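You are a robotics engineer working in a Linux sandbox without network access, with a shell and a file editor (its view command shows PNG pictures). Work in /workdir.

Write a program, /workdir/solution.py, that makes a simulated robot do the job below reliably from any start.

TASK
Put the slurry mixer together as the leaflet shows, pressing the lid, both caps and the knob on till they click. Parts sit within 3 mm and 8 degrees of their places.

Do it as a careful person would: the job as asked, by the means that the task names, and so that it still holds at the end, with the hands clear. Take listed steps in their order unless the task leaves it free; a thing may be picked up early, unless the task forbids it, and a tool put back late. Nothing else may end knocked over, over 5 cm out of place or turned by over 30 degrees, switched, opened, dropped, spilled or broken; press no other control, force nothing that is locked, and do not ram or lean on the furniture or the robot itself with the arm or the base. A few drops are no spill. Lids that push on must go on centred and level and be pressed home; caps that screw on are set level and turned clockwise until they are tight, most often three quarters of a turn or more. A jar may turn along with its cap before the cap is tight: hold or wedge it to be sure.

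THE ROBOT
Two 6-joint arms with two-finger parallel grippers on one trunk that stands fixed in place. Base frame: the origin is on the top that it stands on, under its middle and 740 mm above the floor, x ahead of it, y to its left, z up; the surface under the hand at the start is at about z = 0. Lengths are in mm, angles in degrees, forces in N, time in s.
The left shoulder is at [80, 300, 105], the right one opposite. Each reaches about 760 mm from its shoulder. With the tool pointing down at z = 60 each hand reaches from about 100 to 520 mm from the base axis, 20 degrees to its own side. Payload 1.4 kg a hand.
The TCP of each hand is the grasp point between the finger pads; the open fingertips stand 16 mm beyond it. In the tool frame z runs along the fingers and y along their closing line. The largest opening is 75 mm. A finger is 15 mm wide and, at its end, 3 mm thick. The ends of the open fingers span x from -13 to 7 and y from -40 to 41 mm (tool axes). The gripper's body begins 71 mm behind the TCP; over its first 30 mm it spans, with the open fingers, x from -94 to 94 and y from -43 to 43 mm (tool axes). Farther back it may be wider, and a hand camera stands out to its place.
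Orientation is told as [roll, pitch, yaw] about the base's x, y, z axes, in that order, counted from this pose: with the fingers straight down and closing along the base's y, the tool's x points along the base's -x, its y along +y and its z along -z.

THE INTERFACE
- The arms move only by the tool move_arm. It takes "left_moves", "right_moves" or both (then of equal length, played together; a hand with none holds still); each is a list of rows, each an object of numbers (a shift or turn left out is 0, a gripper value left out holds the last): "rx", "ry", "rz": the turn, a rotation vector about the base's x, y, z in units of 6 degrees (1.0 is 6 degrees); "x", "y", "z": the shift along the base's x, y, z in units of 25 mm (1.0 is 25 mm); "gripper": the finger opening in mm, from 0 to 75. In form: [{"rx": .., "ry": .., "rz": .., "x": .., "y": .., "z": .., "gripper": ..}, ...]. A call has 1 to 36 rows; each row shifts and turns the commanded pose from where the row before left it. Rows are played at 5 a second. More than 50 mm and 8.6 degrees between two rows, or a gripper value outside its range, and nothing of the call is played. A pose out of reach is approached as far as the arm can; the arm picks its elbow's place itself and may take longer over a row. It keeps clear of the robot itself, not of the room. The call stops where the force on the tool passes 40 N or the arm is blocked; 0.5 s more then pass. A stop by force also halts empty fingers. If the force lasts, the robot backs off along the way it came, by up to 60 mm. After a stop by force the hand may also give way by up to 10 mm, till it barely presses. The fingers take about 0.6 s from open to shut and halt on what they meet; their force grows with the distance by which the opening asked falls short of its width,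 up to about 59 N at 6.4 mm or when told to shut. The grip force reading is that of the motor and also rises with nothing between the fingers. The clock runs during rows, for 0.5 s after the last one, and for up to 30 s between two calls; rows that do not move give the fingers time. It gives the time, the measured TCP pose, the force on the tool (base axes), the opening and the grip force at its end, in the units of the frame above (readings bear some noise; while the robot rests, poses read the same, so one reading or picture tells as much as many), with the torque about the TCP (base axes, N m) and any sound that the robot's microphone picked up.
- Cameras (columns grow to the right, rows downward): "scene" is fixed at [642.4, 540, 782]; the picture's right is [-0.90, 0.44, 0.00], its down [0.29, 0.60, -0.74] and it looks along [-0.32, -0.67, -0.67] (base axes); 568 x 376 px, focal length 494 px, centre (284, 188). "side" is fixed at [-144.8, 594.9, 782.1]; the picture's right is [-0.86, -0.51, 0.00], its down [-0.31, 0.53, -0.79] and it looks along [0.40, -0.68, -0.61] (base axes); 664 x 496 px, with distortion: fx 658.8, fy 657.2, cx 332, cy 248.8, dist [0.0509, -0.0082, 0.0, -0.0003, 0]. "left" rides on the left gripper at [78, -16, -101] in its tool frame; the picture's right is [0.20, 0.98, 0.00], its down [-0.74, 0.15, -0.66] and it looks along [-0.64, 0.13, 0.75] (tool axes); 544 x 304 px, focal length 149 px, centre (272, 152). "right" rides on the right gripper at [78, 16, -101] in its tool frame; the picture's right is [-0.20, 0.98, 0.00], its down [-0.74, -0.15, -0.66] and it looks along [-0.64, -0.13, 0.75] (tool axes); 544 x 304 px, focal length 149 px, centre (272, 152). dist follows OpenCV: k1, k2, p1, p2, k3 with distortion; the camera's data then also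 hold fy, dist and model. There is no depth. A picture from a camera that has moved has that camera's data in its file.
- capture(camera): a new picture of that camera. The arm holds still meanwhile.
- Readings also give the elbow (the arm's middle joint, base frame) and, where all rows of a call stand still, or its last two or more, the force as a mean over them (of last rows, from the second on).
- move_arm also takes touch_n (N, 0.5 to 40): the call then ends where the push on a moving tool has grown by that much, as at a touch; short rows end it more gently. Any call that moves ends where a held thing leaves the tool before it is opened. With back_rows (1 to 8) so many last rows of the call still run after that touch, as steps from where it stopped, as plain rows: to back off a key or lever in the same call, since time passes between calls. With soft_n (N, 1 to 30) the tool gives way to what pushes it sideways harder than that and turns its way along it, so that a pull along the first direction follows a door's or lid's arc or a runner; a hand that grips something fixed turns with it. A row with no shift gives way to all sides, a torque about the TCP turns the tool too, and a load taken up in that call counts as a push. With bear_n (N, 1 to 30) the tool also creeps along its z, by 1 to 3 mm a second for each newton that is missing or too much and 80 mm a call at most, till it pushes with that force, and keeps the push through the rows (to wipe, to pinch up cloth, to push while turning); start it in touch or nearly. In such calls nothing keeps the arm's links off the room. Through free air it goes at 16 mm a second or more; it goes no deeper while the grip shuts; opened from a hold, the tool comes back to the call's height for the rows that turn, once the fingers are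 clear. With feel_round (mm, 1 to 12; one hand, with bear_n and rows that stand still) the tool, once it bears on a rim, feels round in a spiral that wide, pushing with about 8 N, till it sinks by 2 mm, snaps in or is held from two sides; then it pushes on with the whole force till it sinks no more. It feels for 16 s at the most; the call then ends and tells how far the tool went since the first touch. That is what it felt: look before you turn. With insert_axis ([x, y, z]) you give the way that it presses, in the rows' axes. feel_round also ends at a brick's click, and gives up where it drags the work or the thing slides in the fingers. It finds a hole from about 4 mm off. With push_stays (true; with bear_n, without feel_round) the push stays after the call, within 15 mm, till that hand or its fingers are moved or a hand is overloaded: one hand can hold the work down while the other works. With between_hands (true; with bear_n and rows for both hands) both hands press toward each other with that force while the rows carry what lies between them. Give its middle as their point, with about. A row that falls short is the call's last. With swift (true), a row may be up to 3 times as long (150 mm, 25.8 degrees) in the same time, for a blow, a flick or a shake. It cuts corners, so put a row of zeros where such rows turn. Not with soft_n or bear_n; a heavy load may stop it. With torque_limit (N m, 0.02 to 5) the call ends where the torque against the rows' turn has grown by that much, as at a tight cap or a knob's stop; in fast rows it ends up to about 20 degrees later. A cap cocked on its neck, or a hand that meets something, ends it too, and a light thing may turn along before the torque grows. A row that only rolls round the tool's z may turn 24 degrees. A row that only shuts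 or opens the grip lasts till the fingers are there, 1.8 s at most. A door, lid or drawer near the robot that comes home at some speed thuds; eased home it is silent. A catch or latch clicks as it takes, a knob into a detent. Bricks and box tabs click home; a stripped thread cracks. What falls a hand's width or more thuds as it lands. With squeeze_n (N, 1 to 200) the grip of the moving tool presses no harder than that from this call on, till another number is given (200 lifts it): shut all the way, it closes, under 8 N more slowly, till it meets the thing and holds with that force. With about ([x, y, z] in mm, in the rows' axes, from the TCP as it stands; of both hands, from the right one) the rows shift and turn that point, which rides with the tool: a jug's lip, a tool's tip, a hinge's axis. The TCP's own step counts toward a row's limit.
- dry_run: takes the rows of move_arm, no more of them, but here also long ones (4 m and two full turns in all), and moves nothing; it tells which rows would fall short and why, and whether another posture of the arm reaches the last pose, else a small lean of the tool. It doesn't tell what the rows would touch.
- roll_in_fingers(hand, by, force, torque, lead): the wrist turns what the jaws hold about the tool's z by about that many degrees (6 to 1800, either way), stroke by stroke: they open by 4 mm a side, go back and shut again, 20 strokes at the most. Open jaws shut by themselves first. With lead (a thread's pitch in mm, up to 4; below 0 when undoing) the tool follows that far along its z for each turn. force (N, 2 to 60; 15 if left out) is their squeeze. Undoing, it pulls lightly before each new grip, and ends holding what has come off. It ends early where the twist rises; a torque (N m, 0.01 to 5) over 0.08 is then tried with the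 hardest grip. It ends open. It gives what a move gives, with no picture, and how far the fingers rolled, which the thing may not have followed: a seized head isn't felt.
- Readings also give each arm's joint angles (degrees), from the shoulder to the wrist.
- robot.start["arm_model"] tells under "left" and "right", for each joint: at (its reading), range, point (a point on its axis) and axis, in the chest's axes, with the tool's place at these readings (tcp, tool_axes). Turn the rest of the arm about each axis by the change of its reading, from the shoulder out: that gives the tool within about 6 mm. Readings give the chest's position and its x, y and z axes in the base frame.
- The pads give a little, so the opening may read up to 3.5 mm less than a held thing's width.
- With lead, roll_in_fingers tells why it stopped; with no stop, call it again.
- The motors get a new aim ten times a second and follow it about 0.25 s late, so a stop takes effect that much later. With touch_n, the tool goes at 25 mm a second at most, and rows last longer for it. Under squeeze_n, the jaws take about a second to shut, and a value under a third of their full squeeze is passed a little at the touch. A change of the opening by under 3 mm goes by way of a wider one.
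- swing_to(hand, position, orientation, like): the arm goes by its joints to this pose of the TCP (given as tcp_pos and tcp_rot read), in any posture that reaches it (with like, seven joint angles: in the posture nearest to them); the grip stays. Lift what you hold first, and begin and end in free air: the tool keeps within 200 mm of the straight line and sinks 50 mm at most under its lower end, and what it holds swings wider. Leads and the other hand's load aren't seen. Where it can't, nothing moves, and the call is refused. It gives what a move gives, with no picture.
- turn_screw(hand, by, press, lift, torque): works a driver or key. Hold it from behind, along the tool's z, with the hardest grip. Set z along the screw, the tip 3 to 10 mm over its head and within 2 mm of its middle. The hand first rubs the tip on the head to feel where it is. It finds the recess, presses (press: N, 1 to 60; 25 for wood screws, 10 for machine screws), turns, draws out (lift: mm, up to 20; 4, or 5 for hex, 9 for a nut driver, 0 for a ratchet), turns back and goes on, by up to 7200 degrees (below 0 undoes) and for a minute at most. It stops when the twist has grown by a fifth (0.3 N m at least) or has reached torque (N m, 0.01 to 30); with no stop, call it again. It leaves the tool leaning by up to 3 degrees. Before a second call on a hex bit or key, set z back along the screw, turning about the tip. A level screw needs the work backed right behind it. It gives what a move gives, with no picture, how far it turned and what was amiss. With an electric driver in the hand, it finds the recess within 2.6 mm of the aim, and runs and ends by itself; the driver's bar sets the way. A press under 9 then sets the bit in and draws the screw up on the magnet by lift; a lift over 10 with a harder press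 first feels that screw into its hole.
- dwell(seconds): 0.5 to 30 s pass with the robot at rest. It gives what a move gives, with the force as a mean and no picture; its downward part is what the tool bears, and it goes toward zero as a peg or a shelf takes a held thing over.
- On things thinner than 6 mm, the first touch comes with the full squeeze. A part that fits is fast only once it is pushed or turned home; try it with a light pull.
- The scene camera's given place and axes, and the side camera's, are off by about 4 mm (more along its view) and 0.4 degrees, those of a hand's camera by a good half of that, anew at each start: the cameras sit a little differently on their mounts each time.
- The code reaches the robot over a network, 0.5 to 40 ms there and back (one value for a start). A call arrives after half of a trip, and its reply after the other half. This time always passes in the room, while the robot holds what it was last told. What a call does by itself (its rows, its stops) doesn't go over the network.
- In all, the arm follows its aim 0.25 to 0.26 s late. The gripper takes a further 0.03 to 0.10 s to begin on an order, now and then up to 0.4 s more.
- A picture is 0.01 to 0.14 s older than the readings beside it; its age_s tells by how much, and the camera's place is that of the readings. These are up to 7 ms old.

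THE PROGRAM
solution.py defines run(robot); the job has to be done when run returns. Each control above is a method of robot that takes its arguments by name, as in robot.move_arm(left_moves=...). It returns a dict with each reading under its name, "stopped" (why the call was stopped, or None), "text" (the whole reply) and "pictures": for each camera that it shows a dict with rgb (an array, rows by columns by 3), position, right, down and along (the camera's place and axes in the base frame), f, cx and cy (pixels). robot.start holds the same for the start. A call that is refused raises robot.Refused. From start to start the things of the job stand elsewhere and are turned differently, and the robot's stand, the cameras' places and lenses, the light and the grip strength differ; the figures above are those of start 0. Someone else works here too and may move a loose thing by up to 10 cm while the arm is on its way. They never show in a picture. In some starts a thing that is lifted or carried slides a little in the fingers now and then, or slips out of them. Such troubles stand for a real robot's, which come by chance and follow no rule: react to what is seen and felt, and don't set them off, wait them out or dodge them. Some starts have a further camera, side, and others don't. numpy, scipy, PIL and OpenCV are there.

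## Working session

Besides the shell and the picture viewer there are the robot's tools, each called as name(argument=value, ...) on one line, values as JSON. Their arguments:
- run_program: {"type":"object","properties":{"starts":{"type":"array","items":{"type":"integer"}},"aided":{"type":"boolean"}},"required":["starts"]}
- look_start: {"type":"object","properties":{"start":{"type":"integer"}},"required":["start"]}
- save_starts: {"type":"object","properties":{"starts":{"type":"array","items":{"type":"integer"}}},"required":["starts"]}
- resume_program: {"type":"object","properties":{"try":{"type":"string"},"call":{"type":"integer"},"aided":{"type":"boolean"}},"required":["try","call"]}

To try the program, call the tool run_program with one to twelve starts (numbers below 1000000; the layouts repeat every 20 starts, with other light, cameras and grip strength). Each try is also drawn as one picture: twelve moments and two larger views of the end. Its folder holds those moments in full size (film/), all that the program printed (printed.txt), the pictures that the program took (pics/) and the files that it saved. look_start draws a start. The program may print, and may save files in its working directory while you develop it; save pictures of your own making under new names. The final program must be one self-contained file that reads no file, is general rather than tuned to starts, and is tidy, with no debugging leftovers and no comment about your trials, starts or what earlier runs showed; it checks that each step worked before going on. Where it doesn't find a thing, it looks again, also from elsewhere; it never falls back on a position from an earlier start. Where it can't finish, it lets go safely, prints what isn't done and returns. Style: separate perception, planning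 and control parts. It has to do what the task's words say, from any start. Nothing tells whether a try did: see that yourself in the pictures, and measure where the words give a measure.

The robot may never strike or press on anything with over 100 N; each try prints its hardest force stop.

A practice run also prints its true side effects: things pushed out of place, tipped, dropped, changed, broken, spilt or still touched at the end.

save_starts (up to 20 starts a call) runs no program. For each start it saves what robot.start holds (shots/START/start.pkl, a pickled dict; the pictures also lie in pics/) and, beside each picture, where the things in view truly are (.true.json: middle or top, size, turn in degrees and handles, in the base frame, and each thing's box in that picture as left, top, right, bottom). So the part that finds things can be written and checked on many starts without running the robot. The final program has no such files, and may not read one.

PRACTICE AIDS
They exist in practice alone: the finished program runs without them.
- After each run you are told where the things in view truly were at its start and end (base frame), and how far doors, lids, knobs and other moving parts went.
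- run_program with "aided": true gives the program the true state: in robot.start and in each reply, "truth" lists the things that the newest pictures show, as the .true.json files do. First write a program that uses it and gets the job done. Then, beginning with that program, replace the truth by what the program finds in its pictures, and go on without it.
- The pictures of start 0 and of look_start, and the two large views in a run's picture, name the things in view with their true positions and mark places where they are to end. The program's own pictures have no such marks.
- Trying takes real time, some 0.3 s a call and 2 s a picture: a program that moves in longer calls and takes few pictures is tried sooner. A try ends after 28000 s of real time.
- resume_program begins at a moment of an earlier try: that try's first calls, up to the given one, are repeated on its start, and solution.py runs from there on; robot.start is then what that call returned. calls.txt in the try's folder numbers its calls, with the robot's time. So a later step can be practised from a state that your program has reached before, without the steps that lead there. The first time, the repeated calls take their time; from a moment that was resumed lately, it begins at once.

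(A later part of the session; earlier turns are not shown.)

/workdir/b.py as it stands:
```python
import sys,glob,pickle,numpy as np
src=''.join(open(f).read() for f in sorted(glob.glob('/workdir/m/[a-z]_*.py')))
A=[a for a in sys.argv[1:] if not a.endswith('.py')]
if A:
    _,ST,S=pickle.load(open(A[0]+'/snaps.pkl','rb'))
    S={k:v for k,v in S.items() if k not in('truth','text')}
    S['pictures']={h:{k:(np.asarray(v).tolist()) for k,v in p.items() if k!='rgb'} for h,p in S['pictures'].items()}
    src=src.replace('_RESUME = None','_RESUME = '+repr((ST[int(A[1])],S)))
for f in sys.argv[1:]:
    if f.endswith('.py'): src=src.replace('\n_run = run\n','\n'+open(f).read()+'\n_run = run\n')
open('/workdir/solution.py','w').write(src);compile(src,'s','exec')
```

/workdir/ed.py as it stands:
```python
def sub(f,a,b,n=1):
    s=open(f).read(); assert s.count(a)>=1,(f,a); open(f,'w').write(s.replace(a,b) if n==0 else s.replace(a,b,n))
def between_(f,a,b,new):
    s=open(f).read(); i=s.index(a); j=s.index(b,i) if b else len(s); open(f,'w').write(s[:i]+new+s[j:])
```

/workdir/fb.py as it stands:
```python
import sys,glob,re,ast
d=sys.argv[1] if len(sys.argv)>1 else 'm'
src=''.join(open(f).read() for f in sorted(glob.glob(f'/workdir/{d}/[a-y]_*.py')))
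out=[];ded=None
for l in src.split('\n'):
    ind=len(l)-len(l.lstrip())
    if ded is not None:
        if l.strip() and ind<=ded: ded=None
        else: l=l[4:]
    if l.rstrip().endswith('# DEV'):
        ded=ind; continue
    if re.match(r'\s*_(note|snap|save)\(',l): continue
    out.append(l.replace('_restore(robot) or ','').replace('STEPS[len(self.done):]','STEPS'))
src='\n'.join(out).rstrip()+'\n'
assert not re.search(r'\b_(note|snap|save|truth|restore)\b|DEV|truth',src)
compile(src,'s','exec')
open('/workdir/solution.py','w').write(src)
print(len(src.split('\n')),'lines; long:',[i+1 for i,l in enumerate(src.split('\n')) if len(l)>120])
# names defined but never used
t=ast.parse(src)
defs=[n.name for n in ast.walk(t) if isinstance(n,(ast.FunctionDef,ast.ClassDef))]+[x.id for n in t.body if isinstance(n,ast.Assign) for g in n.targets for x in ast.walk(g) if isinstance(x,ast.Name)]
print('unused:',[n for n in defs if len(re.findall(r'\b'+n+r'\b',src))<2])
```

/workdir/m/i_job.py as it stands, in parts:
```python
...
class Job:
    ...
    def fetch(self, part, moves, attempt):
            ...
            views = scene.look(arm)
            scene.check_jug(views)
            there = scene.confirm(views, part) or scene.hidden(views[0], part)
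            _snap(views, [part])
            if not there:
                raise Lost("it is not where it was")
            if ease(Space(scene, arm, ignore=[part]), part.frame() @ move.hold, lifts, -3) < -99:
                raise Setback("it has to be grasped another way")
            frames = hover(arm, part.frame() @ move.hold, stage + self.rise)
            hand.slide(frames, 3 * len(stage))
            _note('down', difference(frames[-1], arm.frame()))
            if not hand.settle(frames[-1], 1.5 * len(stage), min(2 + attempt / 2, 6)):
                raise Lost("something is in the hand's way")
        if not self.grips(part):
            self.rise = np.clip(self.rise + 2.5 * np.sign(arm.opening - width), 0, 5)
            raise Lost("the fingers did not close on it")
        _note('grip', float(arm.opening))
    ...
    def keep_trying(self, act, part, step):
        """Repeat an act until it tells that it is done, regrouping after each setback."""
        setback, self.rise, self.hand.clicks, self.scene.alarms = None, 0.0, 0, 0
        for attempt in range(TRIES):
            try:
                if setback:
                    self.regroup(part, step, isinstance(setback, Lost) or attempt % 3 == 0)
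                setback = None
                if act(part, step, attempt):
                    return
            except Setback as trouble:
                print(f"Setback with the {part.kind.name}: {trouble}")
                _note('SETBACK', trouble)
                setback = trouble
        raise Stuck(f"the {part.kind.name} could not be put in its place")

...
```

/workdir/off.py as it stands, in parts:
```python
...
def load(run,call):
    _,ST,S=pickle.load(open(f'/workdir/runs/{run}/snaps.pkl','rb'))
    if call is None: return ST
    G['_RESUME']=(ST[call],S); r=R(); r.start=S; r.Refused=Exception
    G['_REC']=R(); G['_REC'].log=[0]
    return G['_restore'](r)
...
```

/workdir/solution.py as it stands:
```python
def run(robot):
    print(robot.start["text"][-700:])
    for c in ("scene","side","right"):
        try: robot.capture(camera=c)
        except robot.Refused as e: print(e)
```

View /workdir/v/a.png

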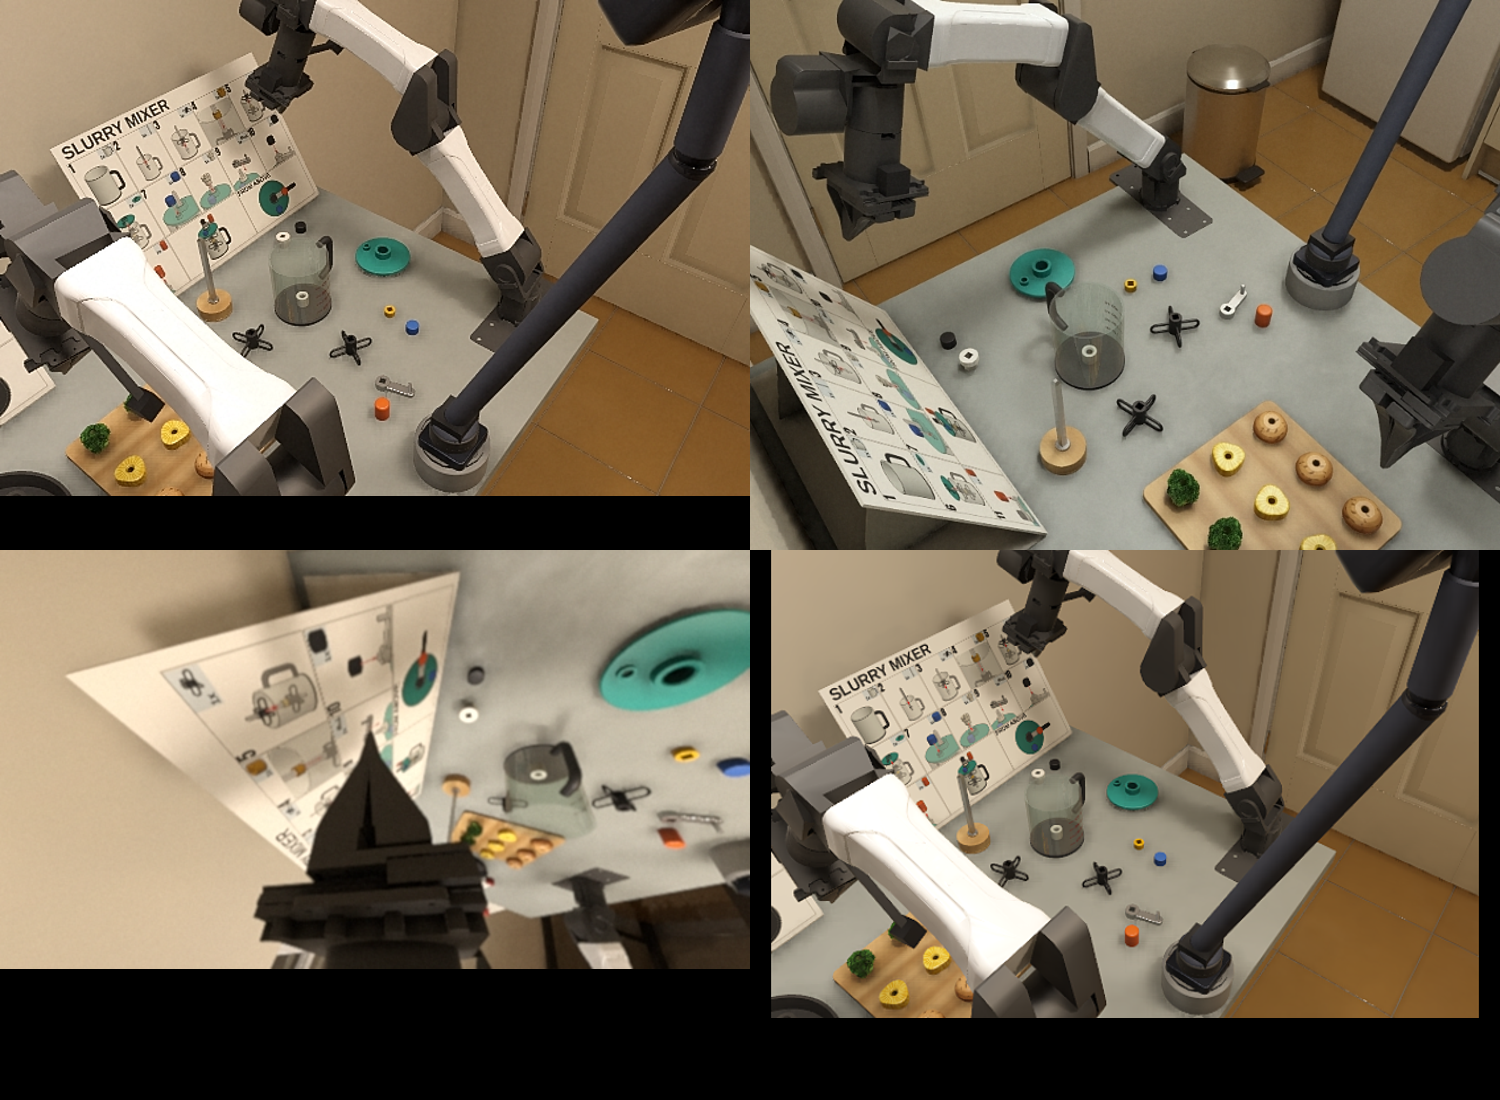

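```bash
cd /workdir && python3 fb.py && python3 b.py && sed -n 52,84p m/h_control.py
```

```text
2185 lines; long: []
unused: []
                aims.append(aim)
        return rows, aims

    def play(self, commands, opening=None, **options):
        rows, aims = self._rows(commands)
        if opening is not None:
            rows[0]["gripper"] = float(opening)
        for first in range(0, len(rows), self.ROWS):
            part = rows[first:first + self.ROWS]
            try:
                self.reply = self.robot.move_arm(**{self.side + "_moves": part}, **options)
            except self.robot.Refused as refusal:
                raise Setback(str(refusal)) from refusal
            self.model.read(self.reply)
            self.aim = aims[first + len(part) - 1]
            heard = " ".join(re.findall("heard:.*", self.reply["text"]))
            self.clicks += heard.count("snap") + heard.count("click")
            self.pops += heard.count("pop")
            if self.reply["stopped"] or "out of reach" in self.reply["text"]:
                self._relax()
                raise Lost(self.reply["stopped"]) if self.reply["stopped"] else Setback("the arm fell short")

    def _relax(self):
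        """Bring the command back to where the hand is, however far off it may be."""
        at, turn, joints = (self.reply[f"{self.side}_{name}"] for name in ("tcp_pos", "tcp_rot", "joint angles"))
        self.aim, self.middle = self.kinematics.forward(self.model.q), self.MIDDLE
        with suppress(self.robot.Refused):
            self.model.read(self.robot.swing_to(hand=self.side, position=at, orientation=turn, like=joints))

    def _learn(self, short):
        """Allow for a lasting miss. Beyond a small bias of the joints, it shows that the aim has slipped."""
        wanted = self.middle + short
        self.middle = wanted.clip(-0.5, 0.5)
```

run_program(starts=[310,319,330,321,322,323,324,325,327,331], aided=true)

```text
start 310: the program ran to its end; ended at 1063 s after 449 calls; force stops 0; side effects: none; picture: runs/045_start310/film.png
truly, at the start (base frame, mm): mixer jug middle [301.0, -112.0, 55.0], turned -87.0 degrees; square shaft middle [451.0, -9.0, 81.0], turned -70.0 degrees; wire beater middle [110.0, -101.0, 15.0], turned -13.0 degrees; beater spacer middle [388.0, -174.0, 6.0], turned 179.0 degrees; wire beater middle [264.0, 25.0, 15.0], turned 114.0 degrees; shaft bush middle [185.0, -131.0, 12.0], turned 177.0 degrees; mixer crank middle [280.0, -300.0, 12.0], turned 128.0 degrees; mixer lid middle [395.0, -291.0, 13.0], turned -114.0 degrees; shaft cap middle [196.0, -175.0, 8.0], turned 12.0 degrees; crank knob middle [212.0, -231.0, 14.0], turned -120.0 degrees; spout cap middle [219.0, -59.0, 8.0], turned -36.0 degrees; broccoli crown middle [386.0, 279.0, 29.0], turned -146.0 degrees; broccoli crown middle [386.0, 207.0, 29.0], turned -99.0 degrees; pineapple chunk middle [312.0, 279.0, 18.0], turned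 -177.0 degrees; pineapple chunk middle [313.0, 206.0, 18.0], turned -130.0 degrees; vegetable board middle [314.0, 207.0, 5.0], turned -90.0 degrees
truly, at the end (base frame, mm): mixer jug middle [301.0, -112.0, 55.0], turned -87.0 degrees; square shaft middle [301.0, -92.0, 83.0], turned -86.0 degrees; wire beater middle [301.0, -92.0, 85.0], turned -86.0 degrees; beater spacer middle [301.0, -92.0, 65.0], turned -176.0 degrees; wire beater middle [301.0, -92.0, 43.0], turned 97.0 degrees; shaft bush middle [301.0, -93.0, 126.0], turned -177.0 degrees; mixer crank middle [303.0, -112.0, 150.0], turned -86.0 degrees; mixer lid middle [300.0, -92.0, 115.0], turned -87.0 degrees; shaft cap middle [301.0, -92.0, 158.0], turned 30.0 degrees; crank knob middle [304.0, -135.0, 160.0], turned -80.0 degrees; spout cap middle [267.0, -94.0, 123.0], turned -27.0 degrees; pineapple chunk middle [312.0, 279.0, 18.0], turned -177.0 degrees; broccoli crown middle [386.0, 279.0, 29.0], turned -146.0 degrees; mushroom cap middle [242.0, 279.0, 21.0], turned 121.0 degrees; pineapple chunk middle [313.0, 206.0, 18.0], turned -130.0 degrees; broccoli crown middle [386.0, 207.0, 29.0], turned -99.0 degrees
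The mixer is put together.

start 319: the program ran to its end; ended at 1061 s after 467 calls; force stops 0; side effects: none; picture: runs/045_start319/film.png
truly, at the start (base frame, mm): mixer jug middle [354.0, -115.0, 55.0], turned -86.0 degrees; square shaft middle [461.0, 1.0, 81.0], turned -83.0 degrees; wire beater middle [226.0, -66.0, 15.0], turned -28.0 degrees; beater spacer middle [225.0, -167.0, 6.0], turned -126.0 degrees; wire beater middle [356.0, 18.0, 15.0], turned -74.0 degrees; shaft bush middle [484.0, -188.0, 12.0], turned -157.0 degrees; mixer crank middle [128.0, -48.0, 12.0], turned -164.0 degrees; mixer lid middle [315.0, -268.0, 13.0], turned 97.0 degrees; shaft cap middle [489.0, -240.0, 8.0], turned 78.0 degrees; crank knob middle [116.0, -2.0, 14.0], turned 173.0 degrees; spout cap middle [175.0, -160.0, 8.0], turned -110.0 degrees; broccoli crown middle [386.0, 279.0, 29.0], turned -146.0 degrees; broccoli crown middle [386.0, 207.0, 29.0], turned -99.0 degrees; pineapple chunk middle [312.0, 279.0, 18.0], turned -177.0 degrees; pineapple chunk middle [313.0, 206.0, 18.0], turned -130.0 degrees; vegetable board middle [314.0, 207.0, 5.0], turned -90.0 degrees
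truly, at the end (base frame, mm): mixer jug middle [354.0, -115.0, 55.0], turned -86.0 degrees; square shaft middle [353.0, -95.0, 83.0], turned -87.0 degrees; wire beater middle [353.0, -95.0, 43.0], turned -84.0 degrees; beater spacer middle [353.0, -95.0, 65.0], turned -174.0 degrees; wire beater middle [353.0, -95.0, 85.0], turned -84.0 degrees; shaft bush middle [353.0, -95.0, 126.0], turned -176.0 degrees; mixer crank middle [354.0, -115.0, 150.0], turned -86.0 degrees; mixer lid middle [353.0, -95.0, 115.0], turned -86.0 degrees; shaft cap middle [353.0, -95.0, 158.0], turned 102.0 degrees; crank knob middle [356.0, -138.0, 160.0], turned 120.0 degrees; spout cap middle [319.0, -97.0, 123.0], turned -99.0 degrees; pineapple chunk middle [312.0, 279.0, 18.0], turned -177.0 degrees; broccoli crown middle [386.0, 279.0, 29.0], turned -146.0 degrees; mushroom cap middle [242.0, 279.0, 21.0], turned 121.0 degrees; pineapple chunk middle [313.0, 206.0, 18.0], turned -130.0 degrees; broccoli crown middle [386.0, 207.0, 29.0], turned -99.0 degrees
The mixer is put together.

start 330: the program ran to its end; ended at 1110 s after 448 calls; force stops 0; side effects: none; picture: runs/045_start330/film.png
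truly, at the start (base frame, mm): mixer jug middle [301.0, -112.0, 55.0], turned -87.0 degrees; square shaft middle [451.0, -9.0, 81.0], turned -70.0 degrees; wire beater middle [110.0, -101.0, 15.0], turned -13.0 degrees; beater spacer middle [388.0, -174.0, 6.0], turned 179.0 degrees; wire beater middle [264.0, 25.0, 15.0], turned 114.0 degrees; shaft bush middle [185.0, -131.0, 12.0], turned 177.0 degrees; mixer crank middle [280.0, -300.0, 12.0], turned 128.0 degrees; mixer lid middle [395.0, -291.0, 13.0], turned -114.0 degrees; shaft cap middle [196.0, -175.0, 8.0], turned 12.0 degrees; crank knob middle [212.0, -231.0, 14.0], turned -120.0 degrees; spout cap middle [219.0, -59.0, 8.0], turned -36.0 degrees; broccoli crown middle [386.0, 279.0, 29.0], turned -146.0 degrees; broccoli crown middle [386.0, 207.0, 29.0], turned -99.0 degrees; pineapple chunk middle [312.0, 279.0, 18.0], turned -177.0 degrees; pineapple chunk middle [313.0, 206.0, 18.0], turned -130.0 degrees; vegetable board middle [314.0, 207.0, 5.0], turned -90.0 degrees
truly, at the end (base frame, mm): mixer jug middle [302.0, -112.0, 55.0], turned -87.0 degrees; square shaft middle [301.0, -93.0, 83.0], turned -88.0 degrees; wire beater middle [301.0, -92.0, 44.0], turned -89.0 degrees; beater spacer middle [301.0, -92.0, 65.0], turned -179.0 degrees; wire beater middle [300.0, -92.0, 85.0], turned 90.0 degrees; shaft bush middle [301.0, -93.0, 126.0], turned 180.0 degrees; mixer crank middle [302.0, -113.0, 150.0], turned -88.0 degrees; mixer lid middle [301.0, -92.0, 115.0], turned -87.0 degrees; shaft cap middle [301.0, -93.0, 158.0], turned 35.0 degrees; crank knob middle [303.0, -136.0, 159.0], turned -80.0 degrees; spout cap middle [267.0, -94.0, 123.0], turned -26.0 degrees; pineapple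 chunk middle [312.0, 279.0, 18.0], turned -177.0 degrees; broccoli crown middle [386.0, 279.0, 29.0], turned -146.0 degrees; mushroom cap middle [242.0, 279.0, 21.0], turned 121.0 degrees; pineapple chunk middle [313.0, 206.0, 18.0], turned -130.0 degrees; broccoli crown middle [386.0, 207.0, 29.0], turned -99.0 degrees
The mixer is put together.

start 321: the program ran to its end; ended at 1060 s after 461 calls; force stops 0; side effects: none; picture: runs/045_start321/film.png
truly, at the start (base frame, mm): mixer jug middle [356.0, -135.0, 55.0], turned -90.0 degrees; square shaft middle [468.0, -10.0, 81.0], turned -95.0 degrees; wire beater middle [184.0, -87.0, 15.0], turned -106.0 degrees; beater spacer middle [306.0, -251.0, 6.0], turned 53.0 degrees; wire beater middle [288.0, 13.0, 15.0], turned -94.0 degrees; shaft bush middle [482.0, -225.0, 12.0], turned -23.0 degrees; mixer crank middle [409.0, -288.0, 12.0], turned -150.0 degrees; mixer lid middle [206.0, -257.0, 13.0], turned -116.0 degrees; shaft cap middle [120.0, 48.0, 8.0], turned -12.0 degrees; crank knob middle [377.0, -15.0, 14.0], turned 129.0 degrees; spout cap middle [438.0, -97.0, 8.0], turned -129.0 degrees; broccoli crown middle [386.0, 279.0, 29.0], turned -146.0 degrees; broccoli crown middle [386.0, 207.0, 29.0], turned -99.0 degrees; pineapple chunk middle [312.0, 279.0, 18.0], turned -177.0 degrees; pineapple chunk middle [313.0, 206.0, 18.0], turned -130.0 degrees; vegetable board middle [314.0, 207.0, 5.0], turned -90.0 degrees
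truly, at the end (base frame, mm): mixer jug middle [356.0, -135.0, 55.0], turned -90.0 degrees; square shaft middle [356.0, -115.0, 83.0], turned -90.0 degrees; wire beater middle [356.0, -115.0, 43.0], turned -89.0 degrees; beater spacer middle [356.0, -114.0, 65.0], turned 92.0 degrees; wire beater middle [356.0, -115.0, 85.0], turned -89.0 degrees; shaft bush middle [356.0, -115.0, 126.0], turned 2.0 degrees; mixer crank middle [356.0, -135.0, 150.0], turned -91.0 degrees; mixer lid middle [356.0, -115.0, 115.0], turned -91.0 degrees; shaft cap middle [356.0, -115.0, 158.0], turned -56.0 degrees; crank knob middle [356.0, -158.0, 160.0], turned 174.0 degrees; spout cap middle [322.0, -115.0, 123.0], turned -127.0 degrees; pineapple chunk middle [312.0, 279.0, 18.0], turned -177.0 degrees; broccoli crown middle [386.0, 279.0, 29.0], turned -146.0 degrees; mushroom cap middle [242.0, 279.0, 21.0], turned 121.0 degrees; pineapple chunk middle [313.0, 206.0, 18.0], turned -130.0 degrees; broccoli crown middle [386.0, 207.0, 29.0], turned -99.0 degrees
The mixer is put together.

start 322: the program ran to its end; ended at 1319 s after 730 calls; force stops 0; side effects: none; picture: runs/045_start322/film.png
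truly, at the start (base frame, mm): mixer jug middle [439.0, -149.0, 55.0], turned 114.0 degrees; square shaft middle [471.0, -11.0, 81.0], turned -67.0 degrees; wire beater middle [191.0, -73.0, 15.0], turned -79.0 degrees; beater spacer middle [125.0, -242.0, 6.0], turned 92.0 degrees; wire beater middle [364.0, 13.0, 15.0], turned -58.0 degrees; shaft bush middle [311.0, -111.0, 12.0], turned -148.0 degrees; mixer crank middle [311.0, -290.0, 12.0], turned -89.0 degrees; mixer lid middle [435.0, -316.0, 13.0], turned 112.0 degrees; shaft cap middle [248.0, -147.0, 8.0], turned -37.0 degrees; crank knob middle [168.0, -225.0, 14.0], turned 119.0 degrees; spout cap middle [266.0, 42.0, 8.0], turned -59.0 degrees; broccoli crown middle [386.0, 279.0, 29.0], turned -146.0 degrees; broccoli crown middle [386.0, 207.0, 29.0], turned -99.0 degrees; pineapple chunk middle [312.0, 279.0, 18.0], turned -177.0 degrees; pineapple chunk middle [313.0, 206.0, 18.0], turned -130.0 degrees; vegetable board middle [314.0, 207.0, 5.0], turned -90.0 degrees
truly, at the end (base frame, mm): mixer jug middle [440.0, -149.0, 55.0], turned 114.0 degrees; square shaft middle [448.0, -166.0, 83.0], turned -68.0 degrees; wire beater middle [448.0, -166.0, 44.0], turned -158.0 degrees; beater spacer middle [448.0, -166.0, 65.0], turned 22.0 degrees; wire beater middle [448.0, -166.0, 85.0], turned -67.0 degrees; shaft bush middle [448.0, -167.0, 126.0], turned -158.0 degrees; mixer crank middle [440.0, -147.0, 150.0], turned 114.0 degrees; mixer lid middle [448.0, -167.0, 115.0], turned 116.0 degrees; shaft cap middle [448.0, -166.0, 158.0], turned -51.0 degrees; crank knob middle [431.0, -127.0, 159.0], turned 148.0 degrees; spout cap middle [479.0, -152.0, 123.0], turned -102.0 degrees;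 pineapple chunk middle [312.0, 279.0, 18.0], turned -177.0 degrees; broccoli crown middle [386.0, 279.0, 29.0], turned -146.0 degrees; mushroom cap middle [242.0, 279.0, 21.0], turned 121.0 degrees; pineapple chunk middle [313.0, 206.0, 18.0], turned -130.0 degrees; broccoli crown middle [386.0, 207.0, 29.0], turned -99.0 degrees
Setback with the spacer: there is no way to grasp it
Setback with the spacer: there is no way to grasp it
The mixer is put together.

start 323: the program ran to its end; ended at 1183 s after 499 calls; force stops 0; side effects: none; picture: runs/045_start323/film.png
truly, at the start (base frame, mm): mixer jug middle [360.0, -135.0, 55.0], turned -90.0 degrees; square shaft middle [479.0, -51.0, 81.0], turned -89.0 degrees; wire beater middle [205.0, -5.0, 15.0], turned -66.0 degrees; beater spacer middle [196.0, -137.0, 6.0], turned 168.0 degrees; wire beater middle [378.0, 33.0, 15.0], turned -77.0 degrees; shaft bush middle [167.0, -236.0, 12.0], turned -55.0 degrees; mixer crank middle [261.0, -121.0, 12.0], turned -163.0 degrees; mixer lid middle [348.0, -284.0, 13.0], turned -7.0 degrees; shaft cap middle [484.0, -202.0, 8.0], turned 123.0 degrees; crank knob middle [85.0, -134.0, 14.0], turned -43.0 degrees; spout cap middle [219.0, -222.0, 8.0], turned -74.0 degrees; broccoli crown middle [386.0, 279.0, 29.0], turned -146.0 degrees; broccoli crown middle [386.0, 207.0, 29.0], turned -99.0 degrees; pineapple chunk middle [312.0, 279.0, 18.0], turned -177.0 degrees; pineapple chunk middle [313.0, 206.0, 18.0], turned -130.0 degrees; vegetable board middle [314.0, 207.0, 5.0], turned -90.0 degrees
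truly, at the end (base frame, mm): mixer jug middle [360.0, -135.0, 55.0], turned -90.0 degrees; square shaft middle [360.0, -116.0, 83.0], turned -91.0 degrees; wire beater middle [359.0, -115.0, 44.0], turned -92.0 degrees; beater spacer middle [360.0, -115.0, 65.0], turned 178.0 degrees; wire beater middle [360.0, -116.0, 86.0], turned -91.0 degrees; shaft bush middle [360.0, -116.0, 126.0], turned -2.0 degrees; mixer crank middle [360.0, -137.0, 150.0], turned -90.0 degrees; mixer lid middle [360.0, -115.0, 115.0], turned -90.0 degrees; shaft cap middle [360.0, -117.0, 158.0], turned 132.0 degrees; crank knob middle [360.0, -159.0, 159.0], turned -61.0 degrees; spout cap middle [326.0, -115.0, 123.0], turned -37.0 degrees; pineapple chunk middle [312.0, 279.0, 18.0], turned -177.0 degrees; broccoli crown middle [386.0, 279.0, 29.0], turned -146.0 degrees; mushroom cap middle [242.0, 279.0, 21.0], turned 121.0 degrees; pineapple chunk middle [313.0, 206.0, 18.0], turned -130.0 degrees; broccoli crown middle [386.0, 207.0, 29.0], turned -99.0 degrees
Setback with the beater: it is not where it was
The mixer is put together.

start 324: the program ran to its end; ended at 1098 s after 467 calls; force stops 0; side effects: none; picture: runs/045_start324/film.png
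truly, at the start (base frame, mm): mixer jug middle [445.0, -138.0, 55.0], turned -100.0 degrees; square shaft middle [416.0, 8.0, 81.0], turned -79.0 degrees; wire beater middle [126.0, -144.0, 15.0], turned 165.0 degrees; beater spacer middle [256.0, -145.0, 6.0], turned 0.0 degrees; wire beater middle [326.0, 39.0, 15.0], turned -6.0 degrees; shaft bush middle [270.0, -45.0, 12.0], turned -85.0 degrees; mixer crank middle [233.0, -262.0, 12.0], turned 109.0 degrees; mixer lid middle [346.0, -287.0, 13.0], turned -99.0 degrees; shaft cap middle [135.0, -240.0, 8.0], turned 41.0 degrees; crank knob middle [330.0, -123.0, 14.0], turned 34.0 degrees; spout cap middle [491.0, -326.0, 8.0], turned 77.0 degrees; broccoli crown middle [386.0, 279.0, 29.0], turned -146.0 degrees; broccoli crown middle [386.0, 207.0, 29.0], turned -99.0 degrees; pineapple chunk middle [312.0, 279.0, 18.0], turned -177.0 degrees; pineapple chunk middle [313.0, 206.0, 18.0], turned -130.0 degrees; vegetable board middle [314.0, 207.0, 5.0], turned -90.0 degrees
truly, at the end (base frame, mm): mixer jug middle [445.0, -138.0, 55.0], turned -100.0 degrees; square shaft middle [450.0, -118.0, 83.0], turned -101.0 degrees; wire beater middle [450.0, -118.0, 85.0], turned 80.0 degrees; beater spacer middle [450.0, -117.0, 65.0], turned -9.0 degrees; wire beater middle [450.0, -118.0, 44.0], turned -10.0 degrees; shaft bush middle [450.0, -118.0, 126.0], turned -99.0 degrees; mixer crank middle [447.0, -137.0, 150.0], turned -102.0 degrees; mixer lid middle [449.0, -118.0, 115.0], turned -101.0 degrees; shaft cap middle [450.0, -117.0, 158.0], turned -155.0 degrees; crank knob middle [442.0, -159.0, 160.0], turned 18.0 degrees; spout cap middle [416.0, -111.0, 123.0], turned 104.0 degrees; pineapple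 chunk middle [312.0, 279.0, 18.0], turned -177.0 degrees; broccoli crown middle [386.0, 279.0, 29.0], turned -146.0 degrees; mushroom cap middle [242.0, 279.0, 21.0], turned 121.0 degrees; pineapple chunk middle [313.0, 206.0, 18.0], turned -130.0 degrees; broccoli crown middle [386.0, 207.0, 29.0], turned -99.0 degrees
The mixer is put together.

start 325: the program ran to its end; ended at 1141 s after 478 calls; force stops 0; side effects: none; picture: runs/045_start325/film.png
truly, at the start (base frame, mm): mixer jug middle [357.0, -224.0, 55.0], turned -94.0 degrees; square shaft middle [473.0, -46.0, 81.0], turned -98.0 degrees; wire beater middle [155.0, -130.0, 15.0], turned -25.0 degrees; beater spacer middle [483.0, -160.0, 6.0], turned -63.0 degrees; wire beater middle [285.0, -73.0, 15.0], turned -29.0 degrees; shaft bush middle [121.0, -448.0, 12.0], turned 140.0 degrees; mixer crank middle [191.0, -380.0, 12.0], turned -10.0 degrees; mixer lid middle [395.0, -384.0, 13.0], turned 169.0 degrees; shaft cap middle [307.0, -322.0, 8.0], turned -89.0 degrees; crank knob middle [381.0, -104.0, 14.0], turned 13.0 degrees; spout cap middle [265.0, -290.0, 8.0], turned 45.0 degrees; skewer rack middle [361.0, 345.0, 94.0], turned -90.0 degrees; broccoli crown middle [386.0, 179.0, 29.0], turned -146.0 degrees; pineapple chunk middle [312.0, 179.0, 18.0], turned -177.0 degrees; steel skewer middle [411.0, 483.0, 90.0], turned -90.0 degrees; broccoli crown middle [386.0, 107.0, 29.0], turned -99.0 degrees
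truly, at the end (base frame, mm): mixer jug middle [357.0, -225.0, 55.0], turned -94.0 degrees; square shaft middle [358.0, -204.0, 83.0], turned -94.0 degrees; wire beater middle [358.0, -204.0, 44.0], turned -94.0 degrees; beater spacer middle [358.0, -204.0, 65.0], turned -2.0 degrees; wire beater middle [358.0, -204.0, 85.0], turned -3.0 degrees; shaft bush middle [358.0, -204.0, 126.0], turned -93.0 degrees; mixer crank middle [356.0, -224.0, 150.0], turned -95.0 degrees; mixer lid middle [358.0, -205.0, 115.0], turned -94.0 degrees; shaft cap middle [358.0, -204.0, 158.0], turned -80.0 degrees; crank knob middle [354.0, -246.0, 160.0], turned 39.0 degrees; spout cap middle [324.0, -203.0, 123.0], turned 61.0 degrees; skewer rack middle [361.0, 345.0, 94.0], turned -90.0 degrees; broccoli crown middle [386.0, 179.0, 29.0], turned -146.0 degrees; mushroom cap middle [242.0, 179.0, 21.0], turned 121.0 degrees; rack knob middle [226.0, 428.0, 11.0], turned 90.0 degrees; pineapple chunk middle [313.0, 106.0, 18.0], turned -130.0 degrees
Setback with the spout cap: it is not where it was
The mixer is put together.

start 327: the program ran to its end; ended at 1158 s after 505 calls; force stops 0; side effects: none; picture: runs/045_start327/film.png
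truly, at the start (base frame, mm): mixer jug middle [348.0, -127.0, 55.0], turned -160.0 degrees; square shaft middle [461.0, -2.0, 81.0], turned -67.0 degrees; wire beater middle [187.0, 29.0, 15.0], turned 172.0 degrees; beater spacer middle [205.0, -310.0, 6.0], turned 176.0 degrees; wire beater middle [324.0, 19.0, 15.0], turned 61.0 degrees; shaft bush middle [154.0, -318.0, 12.0], turned 97.0 degrees; mixer crank middle [146.0, -69.0, 12.0], turned 56.0 degrees; mixer lid middle [326.0, -287.0, 13.0], turned -132.0 degrees; shaft cap middle [214.0, -94.0, 8.0], turned -87.0 degrees; crank knob middle [181.0, -144.0, 14.0], turned -143.0 degrees; spout cap middle [80.0, -181.0, 8.0], turned 8.0 degrees; broccoli crown middle [386.0, 279.0, 29.0], turned -146.0 degrees; broccoli crown middle [386.0, 207.0, 29.0], turned -99.0 degrees; pineapple chunk middle [312.0, 279.0, 18.0], turned -177.0 degrees; pineapple chunk middle [313.0, 206.0, 18.0], turned -130.0 degrees; vegetable board middle [314.0, 207.0, 5.0], turned -90.0 degrees
truly, at the end (base frame, mm): mixer jug middle [348.0, -127.0, 55.0], turned -160.0 degrees; square shaft middle [367.0, -120.0, 83.0], turned -69.0 degrees; wire beater middle [367.0, -120.0, 43.0], turned 112.0 degrees; beater spacer middle [367.0, -120.0, 65.0], turned -69.0 degrees; wire beater middle [366.0, -119.0, 85.0], turned 111.0 degrees; shaft bush middle [367.0, -120.0, 126.0], turned -69.0 degrees; mixer crank middle [348.0, -126.0, 150.0], turned -160.0 degrees; mixer lid middle [366.0, -120.0, 115.0], turned -160.0 degrees; shaft cap middle [367.0, -119.0, 158.0], turned -37.0 degrees; crank knob middle [327.0, -133.0, 160.0], turned -148.0 degrees; spout cap middle [354.0, -88.0, 123.0], turned 95.0 degrees; pineapple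 chunk middle [312.0, 279.0, 18.0], turned -177.0 degrees; broccoli crown middle [386.0, 279.0, 29.0], turned -146.0 degrees; mushroom cap middle [242.0, 279.0, 21.0], turned 121.0 degrees; pineapple chunk middle [313.0, 206.0, 18.0], turned -130.0 degrees; broccoli crown middle [386.0, 207.0, 29.0], turned -99.0 degrees
Setback with the shaft cap: it is not where it was
The mixer is put together.

start 331: the program ran to its end; ended at 1140 s after 472 calls; force stops 0; side effects: none; picture: runs/045_start331/film.png
truly, at the start (base frame, mm): mixer jug middle [350.0, -106.0, 55.0], turned 9.0 degrees; square shaft middle [473.0, -27.0, 81.0], turned -102.0 degrees; wire beater middle [220.0, 37.0, 15.0], turned -92.0 degrees; beater spacer middle [458.0, -286.0, 6.0], turned -106.0 degrees; wire beater middle [373.0, 42.0, 15.0], turned -94.0 degrees; shaft bush middle [206.0, -309.0, 12.0], turned 108.0 degrees; mixer crank middle [210.0, -219.0, 12.0], turned -65.0 degrees; mixer lid middle [133.0, -86.0, 13.0], turned 67.0 degrees; shaft cap middle [112.0, -196.0, 8.0], turned 56.0 degrees; crank knob middle [296.0, -229.0, 14.0], turned 49.0 degrees; spout cap middle [158.0, -229.0, 8.0], turned 76.0 degrees; broccoli crown middle [386.0, 279.0, 29.0], turned -146.0 degrees; broccoli crown middle [386.0, 207.0, 29.0], turned -99.0 degrees; pineapple chunk middle [312.0, 279.0, 18.0], turned -177.0 degrees; pineapple chunk middle [313.0, 206.0, 18.0], turned -130.0 degrees; vegetable board middle [314.0, 207.0, 5.0], turned -90.0 degrees
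truly, at the end (base frame, mm): mixer jug middle [350.0, -106.0, 55.0], turned 9.0 degrees; wire beater middle [331.0, -109.0, 85.0], turned -77.0 degrees; beater spacer middle [331.0, -109.0, 65.0], turned -81.0 degrees; wire beater middle [330.0, -109.0, 44.0], turned -81.0 degrees; shaft bush middle [330.0, -109.0, 126.0], turned -171.0 degrees; mixer crank middle [350.0, -107.0, 150.0], turned 8.0 degrees; mixer lid middle [331.0, -109.0, 115.0], turned 8.0 degrees; shaft cap middle [331.0, -110.0, 158.0], turned 179.0 degrees; crank knob middle [372.0, -104.0, 160.0], turned 63.0 degrees; spout cap middle [335.0, -143.0, 123.0], turned -19.0 degrees; pineapple chunk middle [312.0, 279.0, 18.0], turned -177.0 degrees; broccoli crown middle [386.0, 279.0, 29.0], turned -146.0 degrees; mushroom cap middle [242.0, 279.0, 21.0], turned 121.0 degrees; pineapple chunk middle [313.0, 206.0, 18.0], turned -130.0 degrees; broccoli crown middle [386.0, 207.0, 29.0], turned -99.0 degrees; mushroom cap middle [242.0, 207.0, 21.0], turned 168.0 degrees
The mixer is put together.
```

```bash
cd /workdir && rm -rf bak/m12; cp -r m bak/m12; grep -H "RESYNC\|REFUSED" runs/045_*/notes.txt | cut -c1-170; grep -v "drift\|checkjug" runs/045_start322/notes.txt | grep -A12 "SETBACK" | tail -22 | cut -c1-200; grep -H "SAVE [57]" runs/045_start310/notes.txt runs/045_start324/notes.txt; cat b.py
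python3 b.py runs/045_start324 $(grep "SAVE 7" runs/045_start324/notes.txt | cut -d' ' -f1) && python3 - <<'EOF'
from ed import *
sub('solution.py','self.scene.alarms = None, 0.0, 0, 0','self.scene.alarms = None, 0.0, 0, 0')
sub('solution.py','stage + self.rise)','stage + self.rise - 4.0 * (part.kind is CRANK))')
EOF
```

```text
runs/045_start319/notes.txt:24 RESYNC right [ 0.14  0.43  0.03  3.97 -0.02 -0.09] [  5.  33.  41.  80.  85. -90.]
runs/045_start319/notes.txt:40 RESYNC right [-0.14 -0.14  0.01  2.87 -0.14 -0.1 ] [ 35.  33.  41.  81. 100. 105.]
runs/045_start322/notes.txt:24 RESYNC right [ 0.13  1.01 -1.86  1.28 -0.33  0.05] [  5.  32.  43.  83.  85. -90.]
212 grasp spacer 6.88 False tilt -10 [ 58. -20. 149.  64.  95. -33.] [  9.  15. 115.  59.  82.  63.]
215 no way right [ 52. -13. 132.  74.  96. -39.]
215 grasp spacer 4.95 True tilt -30 [ -9.  -3. 146.  66.  74.  31.] [  3.  23.  98.  54.  63. 110.]
218 no way right [  0.  -2. 132.  77.  71.  40.]
218 grasp spacer 5.93 False tilt -5 [ 54. -26. 150.  64.  93. -37.] [ 12.  13. 116.  57.  86.  65.]
221 no way right [ 49. -17. 133.  72.  93. -42.]
221 grasp spacer 5.13 False tilt 5 [ 29. -35. 153.  62.  93.  27.] [ 21.  11. 116.  52.  91.   7.]
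224 no way right [ 31. -24. 136.  68.  93.  30.]
--
281 SETBACK there is no way to grasp it
282 grasp spacer 4.95 True tilt -30 [ -9.  -3. 146.  66.  74.  32.] [  3.  23.  98.  54.  63. 110.]
285 no way right [  0.  -2. 132.  77.  71.  40.]
285 grasp spacer 3.50 False tilt 0 [ 26. -28. 151.  62.  90.  25.] [ 15.  12. 117.  56.  91.  69.]
288 no way right [ 29. -19. 134.  70.  90.  27.]
288 grasp spacer -0.30 False tilt 0 [ 24. -29. 151.  62.  91.  30.] [ 14.  10. 119.  55.  91.  75.]
291 no way right [ 27. -20. 134.  70.  91.  34.]
291 grasp spacer -2.13 False tilt -5 [ 54. -25. 150.  64.  93. -37.] [ 13.  14. 115.  57.  86.  66.]
294 no way right [ 49. -17. 133.  72.  93. -42.]
294 grasp spacer -1.12 False tilt -10 [ 57. -20. 148.  64.  96. -34.] [  9.  15. 115.  59.  82.  63.]
297 no way right [ 52. -13. 132.  74.  96. -39.]
297 grasp spacer -2.93 False tilt 5 [ 29. -35. 153.  62.  93.  27.] [ 18.  10. 118.  55.  96.  71.]
300 no way right [ 31. -24. 136.  68.  93.  30.]
runs/045_start310/notes.txt:241 SAVE 5 cpu 130
runs/045_start310/notes.txt:328 SAVE 7 cpu 158
runs/045_start324/notes.txt:234 SAVE 5 cpu 125
runs/045_start324/notes.txt:314 SAVE 7 cpu 149
import sys,glob,pickle,numpy as np
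src=''.join(open(f).read() for f in sorted(glob.glob('/workdir/m/[a-z]_*.py')))
A=[a for a in sys.argv[1:] if not a.endswith('.py')]
if A:
    _,ST,S=pickle.load(open(A[0]+'/snaps.pkl','rb'))
    S={k:v for k,v in S.items() if k not in('truth','text')}
    S['pictures']={h:{k:(np.asarray(v).tolist()) for k,v in p.items() if k!='rgb'} for h,p in S['pictures'].items()}
    src=src.replace('_RESUME = None','_RESUME = '+repr((ST[int(A[1])],S)))
for f in sys.argv[1:]:
    if f.endswith('.py'): src=src.replace('\n_run = run\n','\n'+open(f).read()+'\n_run = run\n')
open('/workdir/solution.py','w').write(src);compile(src,'s','exec')
```

resume_program(try="runs/045_start324", call=314, aided=true)

```text
start 324: the program ran to its end; ended at 1482 s after 308 calls; force stops 0; side effects: none; picture: runs/046_start324/film.png
truly, at the start (base frame, mm): mixer jug middle [445.0, -138.0, 55.0], turned -100.0 degrees; square shaft middle [416.0, 8.0, 81.0], turned -79.0 degrees; wire beater middle [126.0, -144.0, 15.0], turned 165.0 degrees; beater spacer middle [256.0, -145.0, 6.0], turned 0.0 degrees; wire beater middle [326.0, 39.0, 15.0], turned -6.0 degrees; shaft bush middle [270.0, -45.0, 12.0], turned -85.0 degrees; mixer crank middle [233.0, -262.0, 12.0], turned 109.0 degrees; mixer lid middle [346.0, -287.0, 13.0], turned -99.0 degrees; shaft cap middle [135.0, -240.0, 8.0], turned 41.0 degrees; crank knob middle [330.0, -123.0, 14.0], turned 34.0 degrees; spout cap middle [491.0, -326.0, 8.0], turned 77.0 degrees; broccoli crown middle [386.0, 279.0, 29.0], turned -146.0 degrees; broccoli crown middle [386.0, 207.0, 29.0], turned -99.0 degrees; pineapple chunk middle [312.0, 279.0, 18.0], turned -177.0 degrees; pineapple chunk middle [313.0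, 206.0, 18.0], turned -130.0 degrees; vegetable board middle [314.0, 207.0, 5.0], turned -90.0 degrees
truly, at the end (base frame, mm): mixer jug middle [445.0, -138.0, 55.0], turned -100.0 degrees; square shaft middle [450.0, -118.0, 83.0], turned -101.0 degrees; wire beater middle [450.0, -118.0, 86.0], turned 80.0 degrees; beater spacer middle [449.0, -117.0, 65.0], turned -9.0 degrees; wire beater middle [450.0, -118.0, 44.0], turned -11.0 degrees; shaft bush middle [449.0, -118.0, 126.0], turned -99.0 degrees; mixer crank middle [447.0, -136.0, 150.0], turned -101.0 degrees; mixer lid middle [449.0, -118.0, 115.0], turned -101.0 degrees; shaft cap middle [450.0, -117.0, 158.0], turned -35.0 degrees; crank knob middle [443.0, -158.0, 160.0], turned 24.0 degrees; spout cap middle [416.0, -111.0, 123.0], turned 104.0 degrees; pineapple chunk middle [312.0, 279.0, 18.0], turned -177.0 degrees; broccoli crown middle [386.0, 279.0, 29.0], turned -146.0 degrees; mushroom cap middle [242.0, 279.0, 21.0], turned 121.0 degrees; pineapple chunk middle [313.0, 206.0, 18.0], turned -130.0 degrees; broccoli crown middle [386.0, 207.0, 29.0], turned -99.0 degrees
Setback with the crank: the fingers did not close on it
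Setback with the crank: the fingers did not close on it
Setback with the crank: the fingers did not close on it
Setback with the crank: the fingers did not close on it
The mixer is put together.
```

```bash
cd /workdir && grep -v "drift\|checkjug" runs/046_start324/notes.txt | grep "grip\|SETB\|grasp\|placed" | cut -c1-200; grep -v "drift\|checkjug\|no way" runs/045_start322/notes.txt | awk '$1>=300 && $1<=400' | tail -32 | head -22| cut -c1-160
```

```text
0 grasp crank 32.24 True tilt -35 [ 57.  11. 131.  64. 116. -44.] [  3.  17.  89.  65.  59. 105.]
10 SETBACK the fingers did not close on it
41 grasp crank 31.45 True tilt -30 [ 49.   5. 135.  61. 114. -49.] [  4.  18.  85.  69.  64. 105.]
50 SETBACK the fingers did not close on it
81 grasp crank 32.36 True tilt -35 [ 45.  10. 132.  63. 117. -44.] [  3.  16.  89.  65.  59. 105.]
90 SETBACK the fingers did not close on it
121 grasp crank 31.67 True tilt -30 [ 33.   5. 135.  61. 114. -48.] [  4.  17.  86.  69.  64. 106.]
130 SETBACK the fingers did not close on it
161 grasp crank 31.46 True tilt -35 [ 32.  12. 131.  65. 115. -41.] [  3.  17.  89.  65.  59. 104.]
171 grip 4.80
213 placed crank [([449.0, -139.0, 149.0], -94.0, 6, [134.0, 165.0])] [([445.0, -138.0, 55.0], -100.0, 0, [0.0, 110.0])]
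215 grasp shaft cap 30.89 True tilt -25 [  6.  -3. 143.  64.  81.  23.] [ 12.  21.  77.  72.  69. 112.]
224 grip 19.90
247 placed shaft cap [([450.0, -118.0, 158.0], -29.0, 0, [150.0, 166.0])] [([445.0, -138.0, 55.0], -100.0, 0, [0.0, 110.0])]
249 grasp knob 44.81 True tilt 25 [ 36.   1. 127.  29.  97.   9.] [21. 18. 73. 64. 93. -1.]
259 grip 20.60
304 placed knob [([443.0, -158.0, 160.0], 24.0, 1, [145.0, 174.0])] [([445.0, -138.0, 55.0], -100.0, 0, [0.0, 110.0])]
363 in [ -0.05   0.54 -19.71] [-0.7, -0.1, -0.6]
365 watch jug 0.51 [-0.18 -0.41  0.   -0.   -0.    0.1 ] shaft 0.25 [-0.15  0.33  0.01 -1.34 -0.44  0.13] spacer 0.71 [-0.09 -0.18  0.5  -0.37  0.84 -0.62]
365 jugmatch 2 0.51 [0.49, 0.55] [ 459.88 -162.42   -0.  ]
365 seen [  0.74   0.23 -19.94] [([445.0, -165.0, 144.0], 31.0, 1, [138.0, 151.0])]
370 watch jug 0.50 [-0.26 -0.36  0.   -0.   -0.   -0.09] shaft 0.39 [-0.02  0.3  -0.12 -0.96 -1.47  1.28]
370 jugmatch 2 0.50 [0.49, 0.54] [ 459.87 -162.52   -0.  ]
370 sits spacer 0.55 [0.55 0.45 0.34 0.26 0.21 0.16 0.16 0.18] 0.21
370 placed spacer [([446.0, -166.0, 65.0], 32.0, 2, [58.0, 71.0])] [([440.0, -149.0, 55.0], 114.0, 0, [0.0, 110.0])]
372 SAVE 3 cpu 116
372 grasp beater 45.28 True tilt 30 [ 49.  26.  94.  43. 111.  43.] [ 20.  16.  93.  47. 100.  17.]
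377 confirm beater 0.66 [ 0.02 -0.04  0.    0.   -0.   -0.05]
378 down [-0.32  0.    0.55  0.02  0.06  0.28]
379 confirm beater 0.66 [ 0.04 -0.03  0.    0.   -0.    0.03]
380 down [ 0.15 -0.35  0.64 -0.1  -0.17 -0.02]
381 grip 16.40
383 hold 0.66 0.67 [ 0.32  0.34 -0.52 -0.09 -0.29  0.12] [ 0.36  0.36 -0.63 -0.14 -0.43  0.11] 16.40
386 hold 0.64 0.65 [ 0.13  0.02 -0.18  0.15 -0.    0.13] [ 0.18  0.03 -0.29  0.15 -0.03  0.12] 16.40
386 watch jug 0.48 [ 0.75 -0.2  -0.   -0.   -0.    0.33] shaft 0.61 [-0.    0.24 -0.04 -1.71 -1.38 -1.33] beater 0.65 [-0.08  0.02  0.05 -0.02 -0.01  0.  ]
386 jugmatch 1 0.48 [0.48] [ 459.3  -161.66    0.  ]
390 hold 0.67 0.67 [-0.1  -0.09  0.48  0.31  0.28  0.17] [-0.1  -0.1   0.49  0.34  0.3   0.17] 16.40
390 watch jug 0.52 [ 0.06 -0.7   0.    0.    0.    0.06] shaft 0.54 [-0.06  0.35 -0.13 -1.63 -1.29  1.83] beater 0.68 [-0.08  0.22  0.14 -0.47 -0.05 -0.07]
390 jugmatch 2 0.52 [0.54, 0.48] [ 460.04 -162.08   -0.  ]
```

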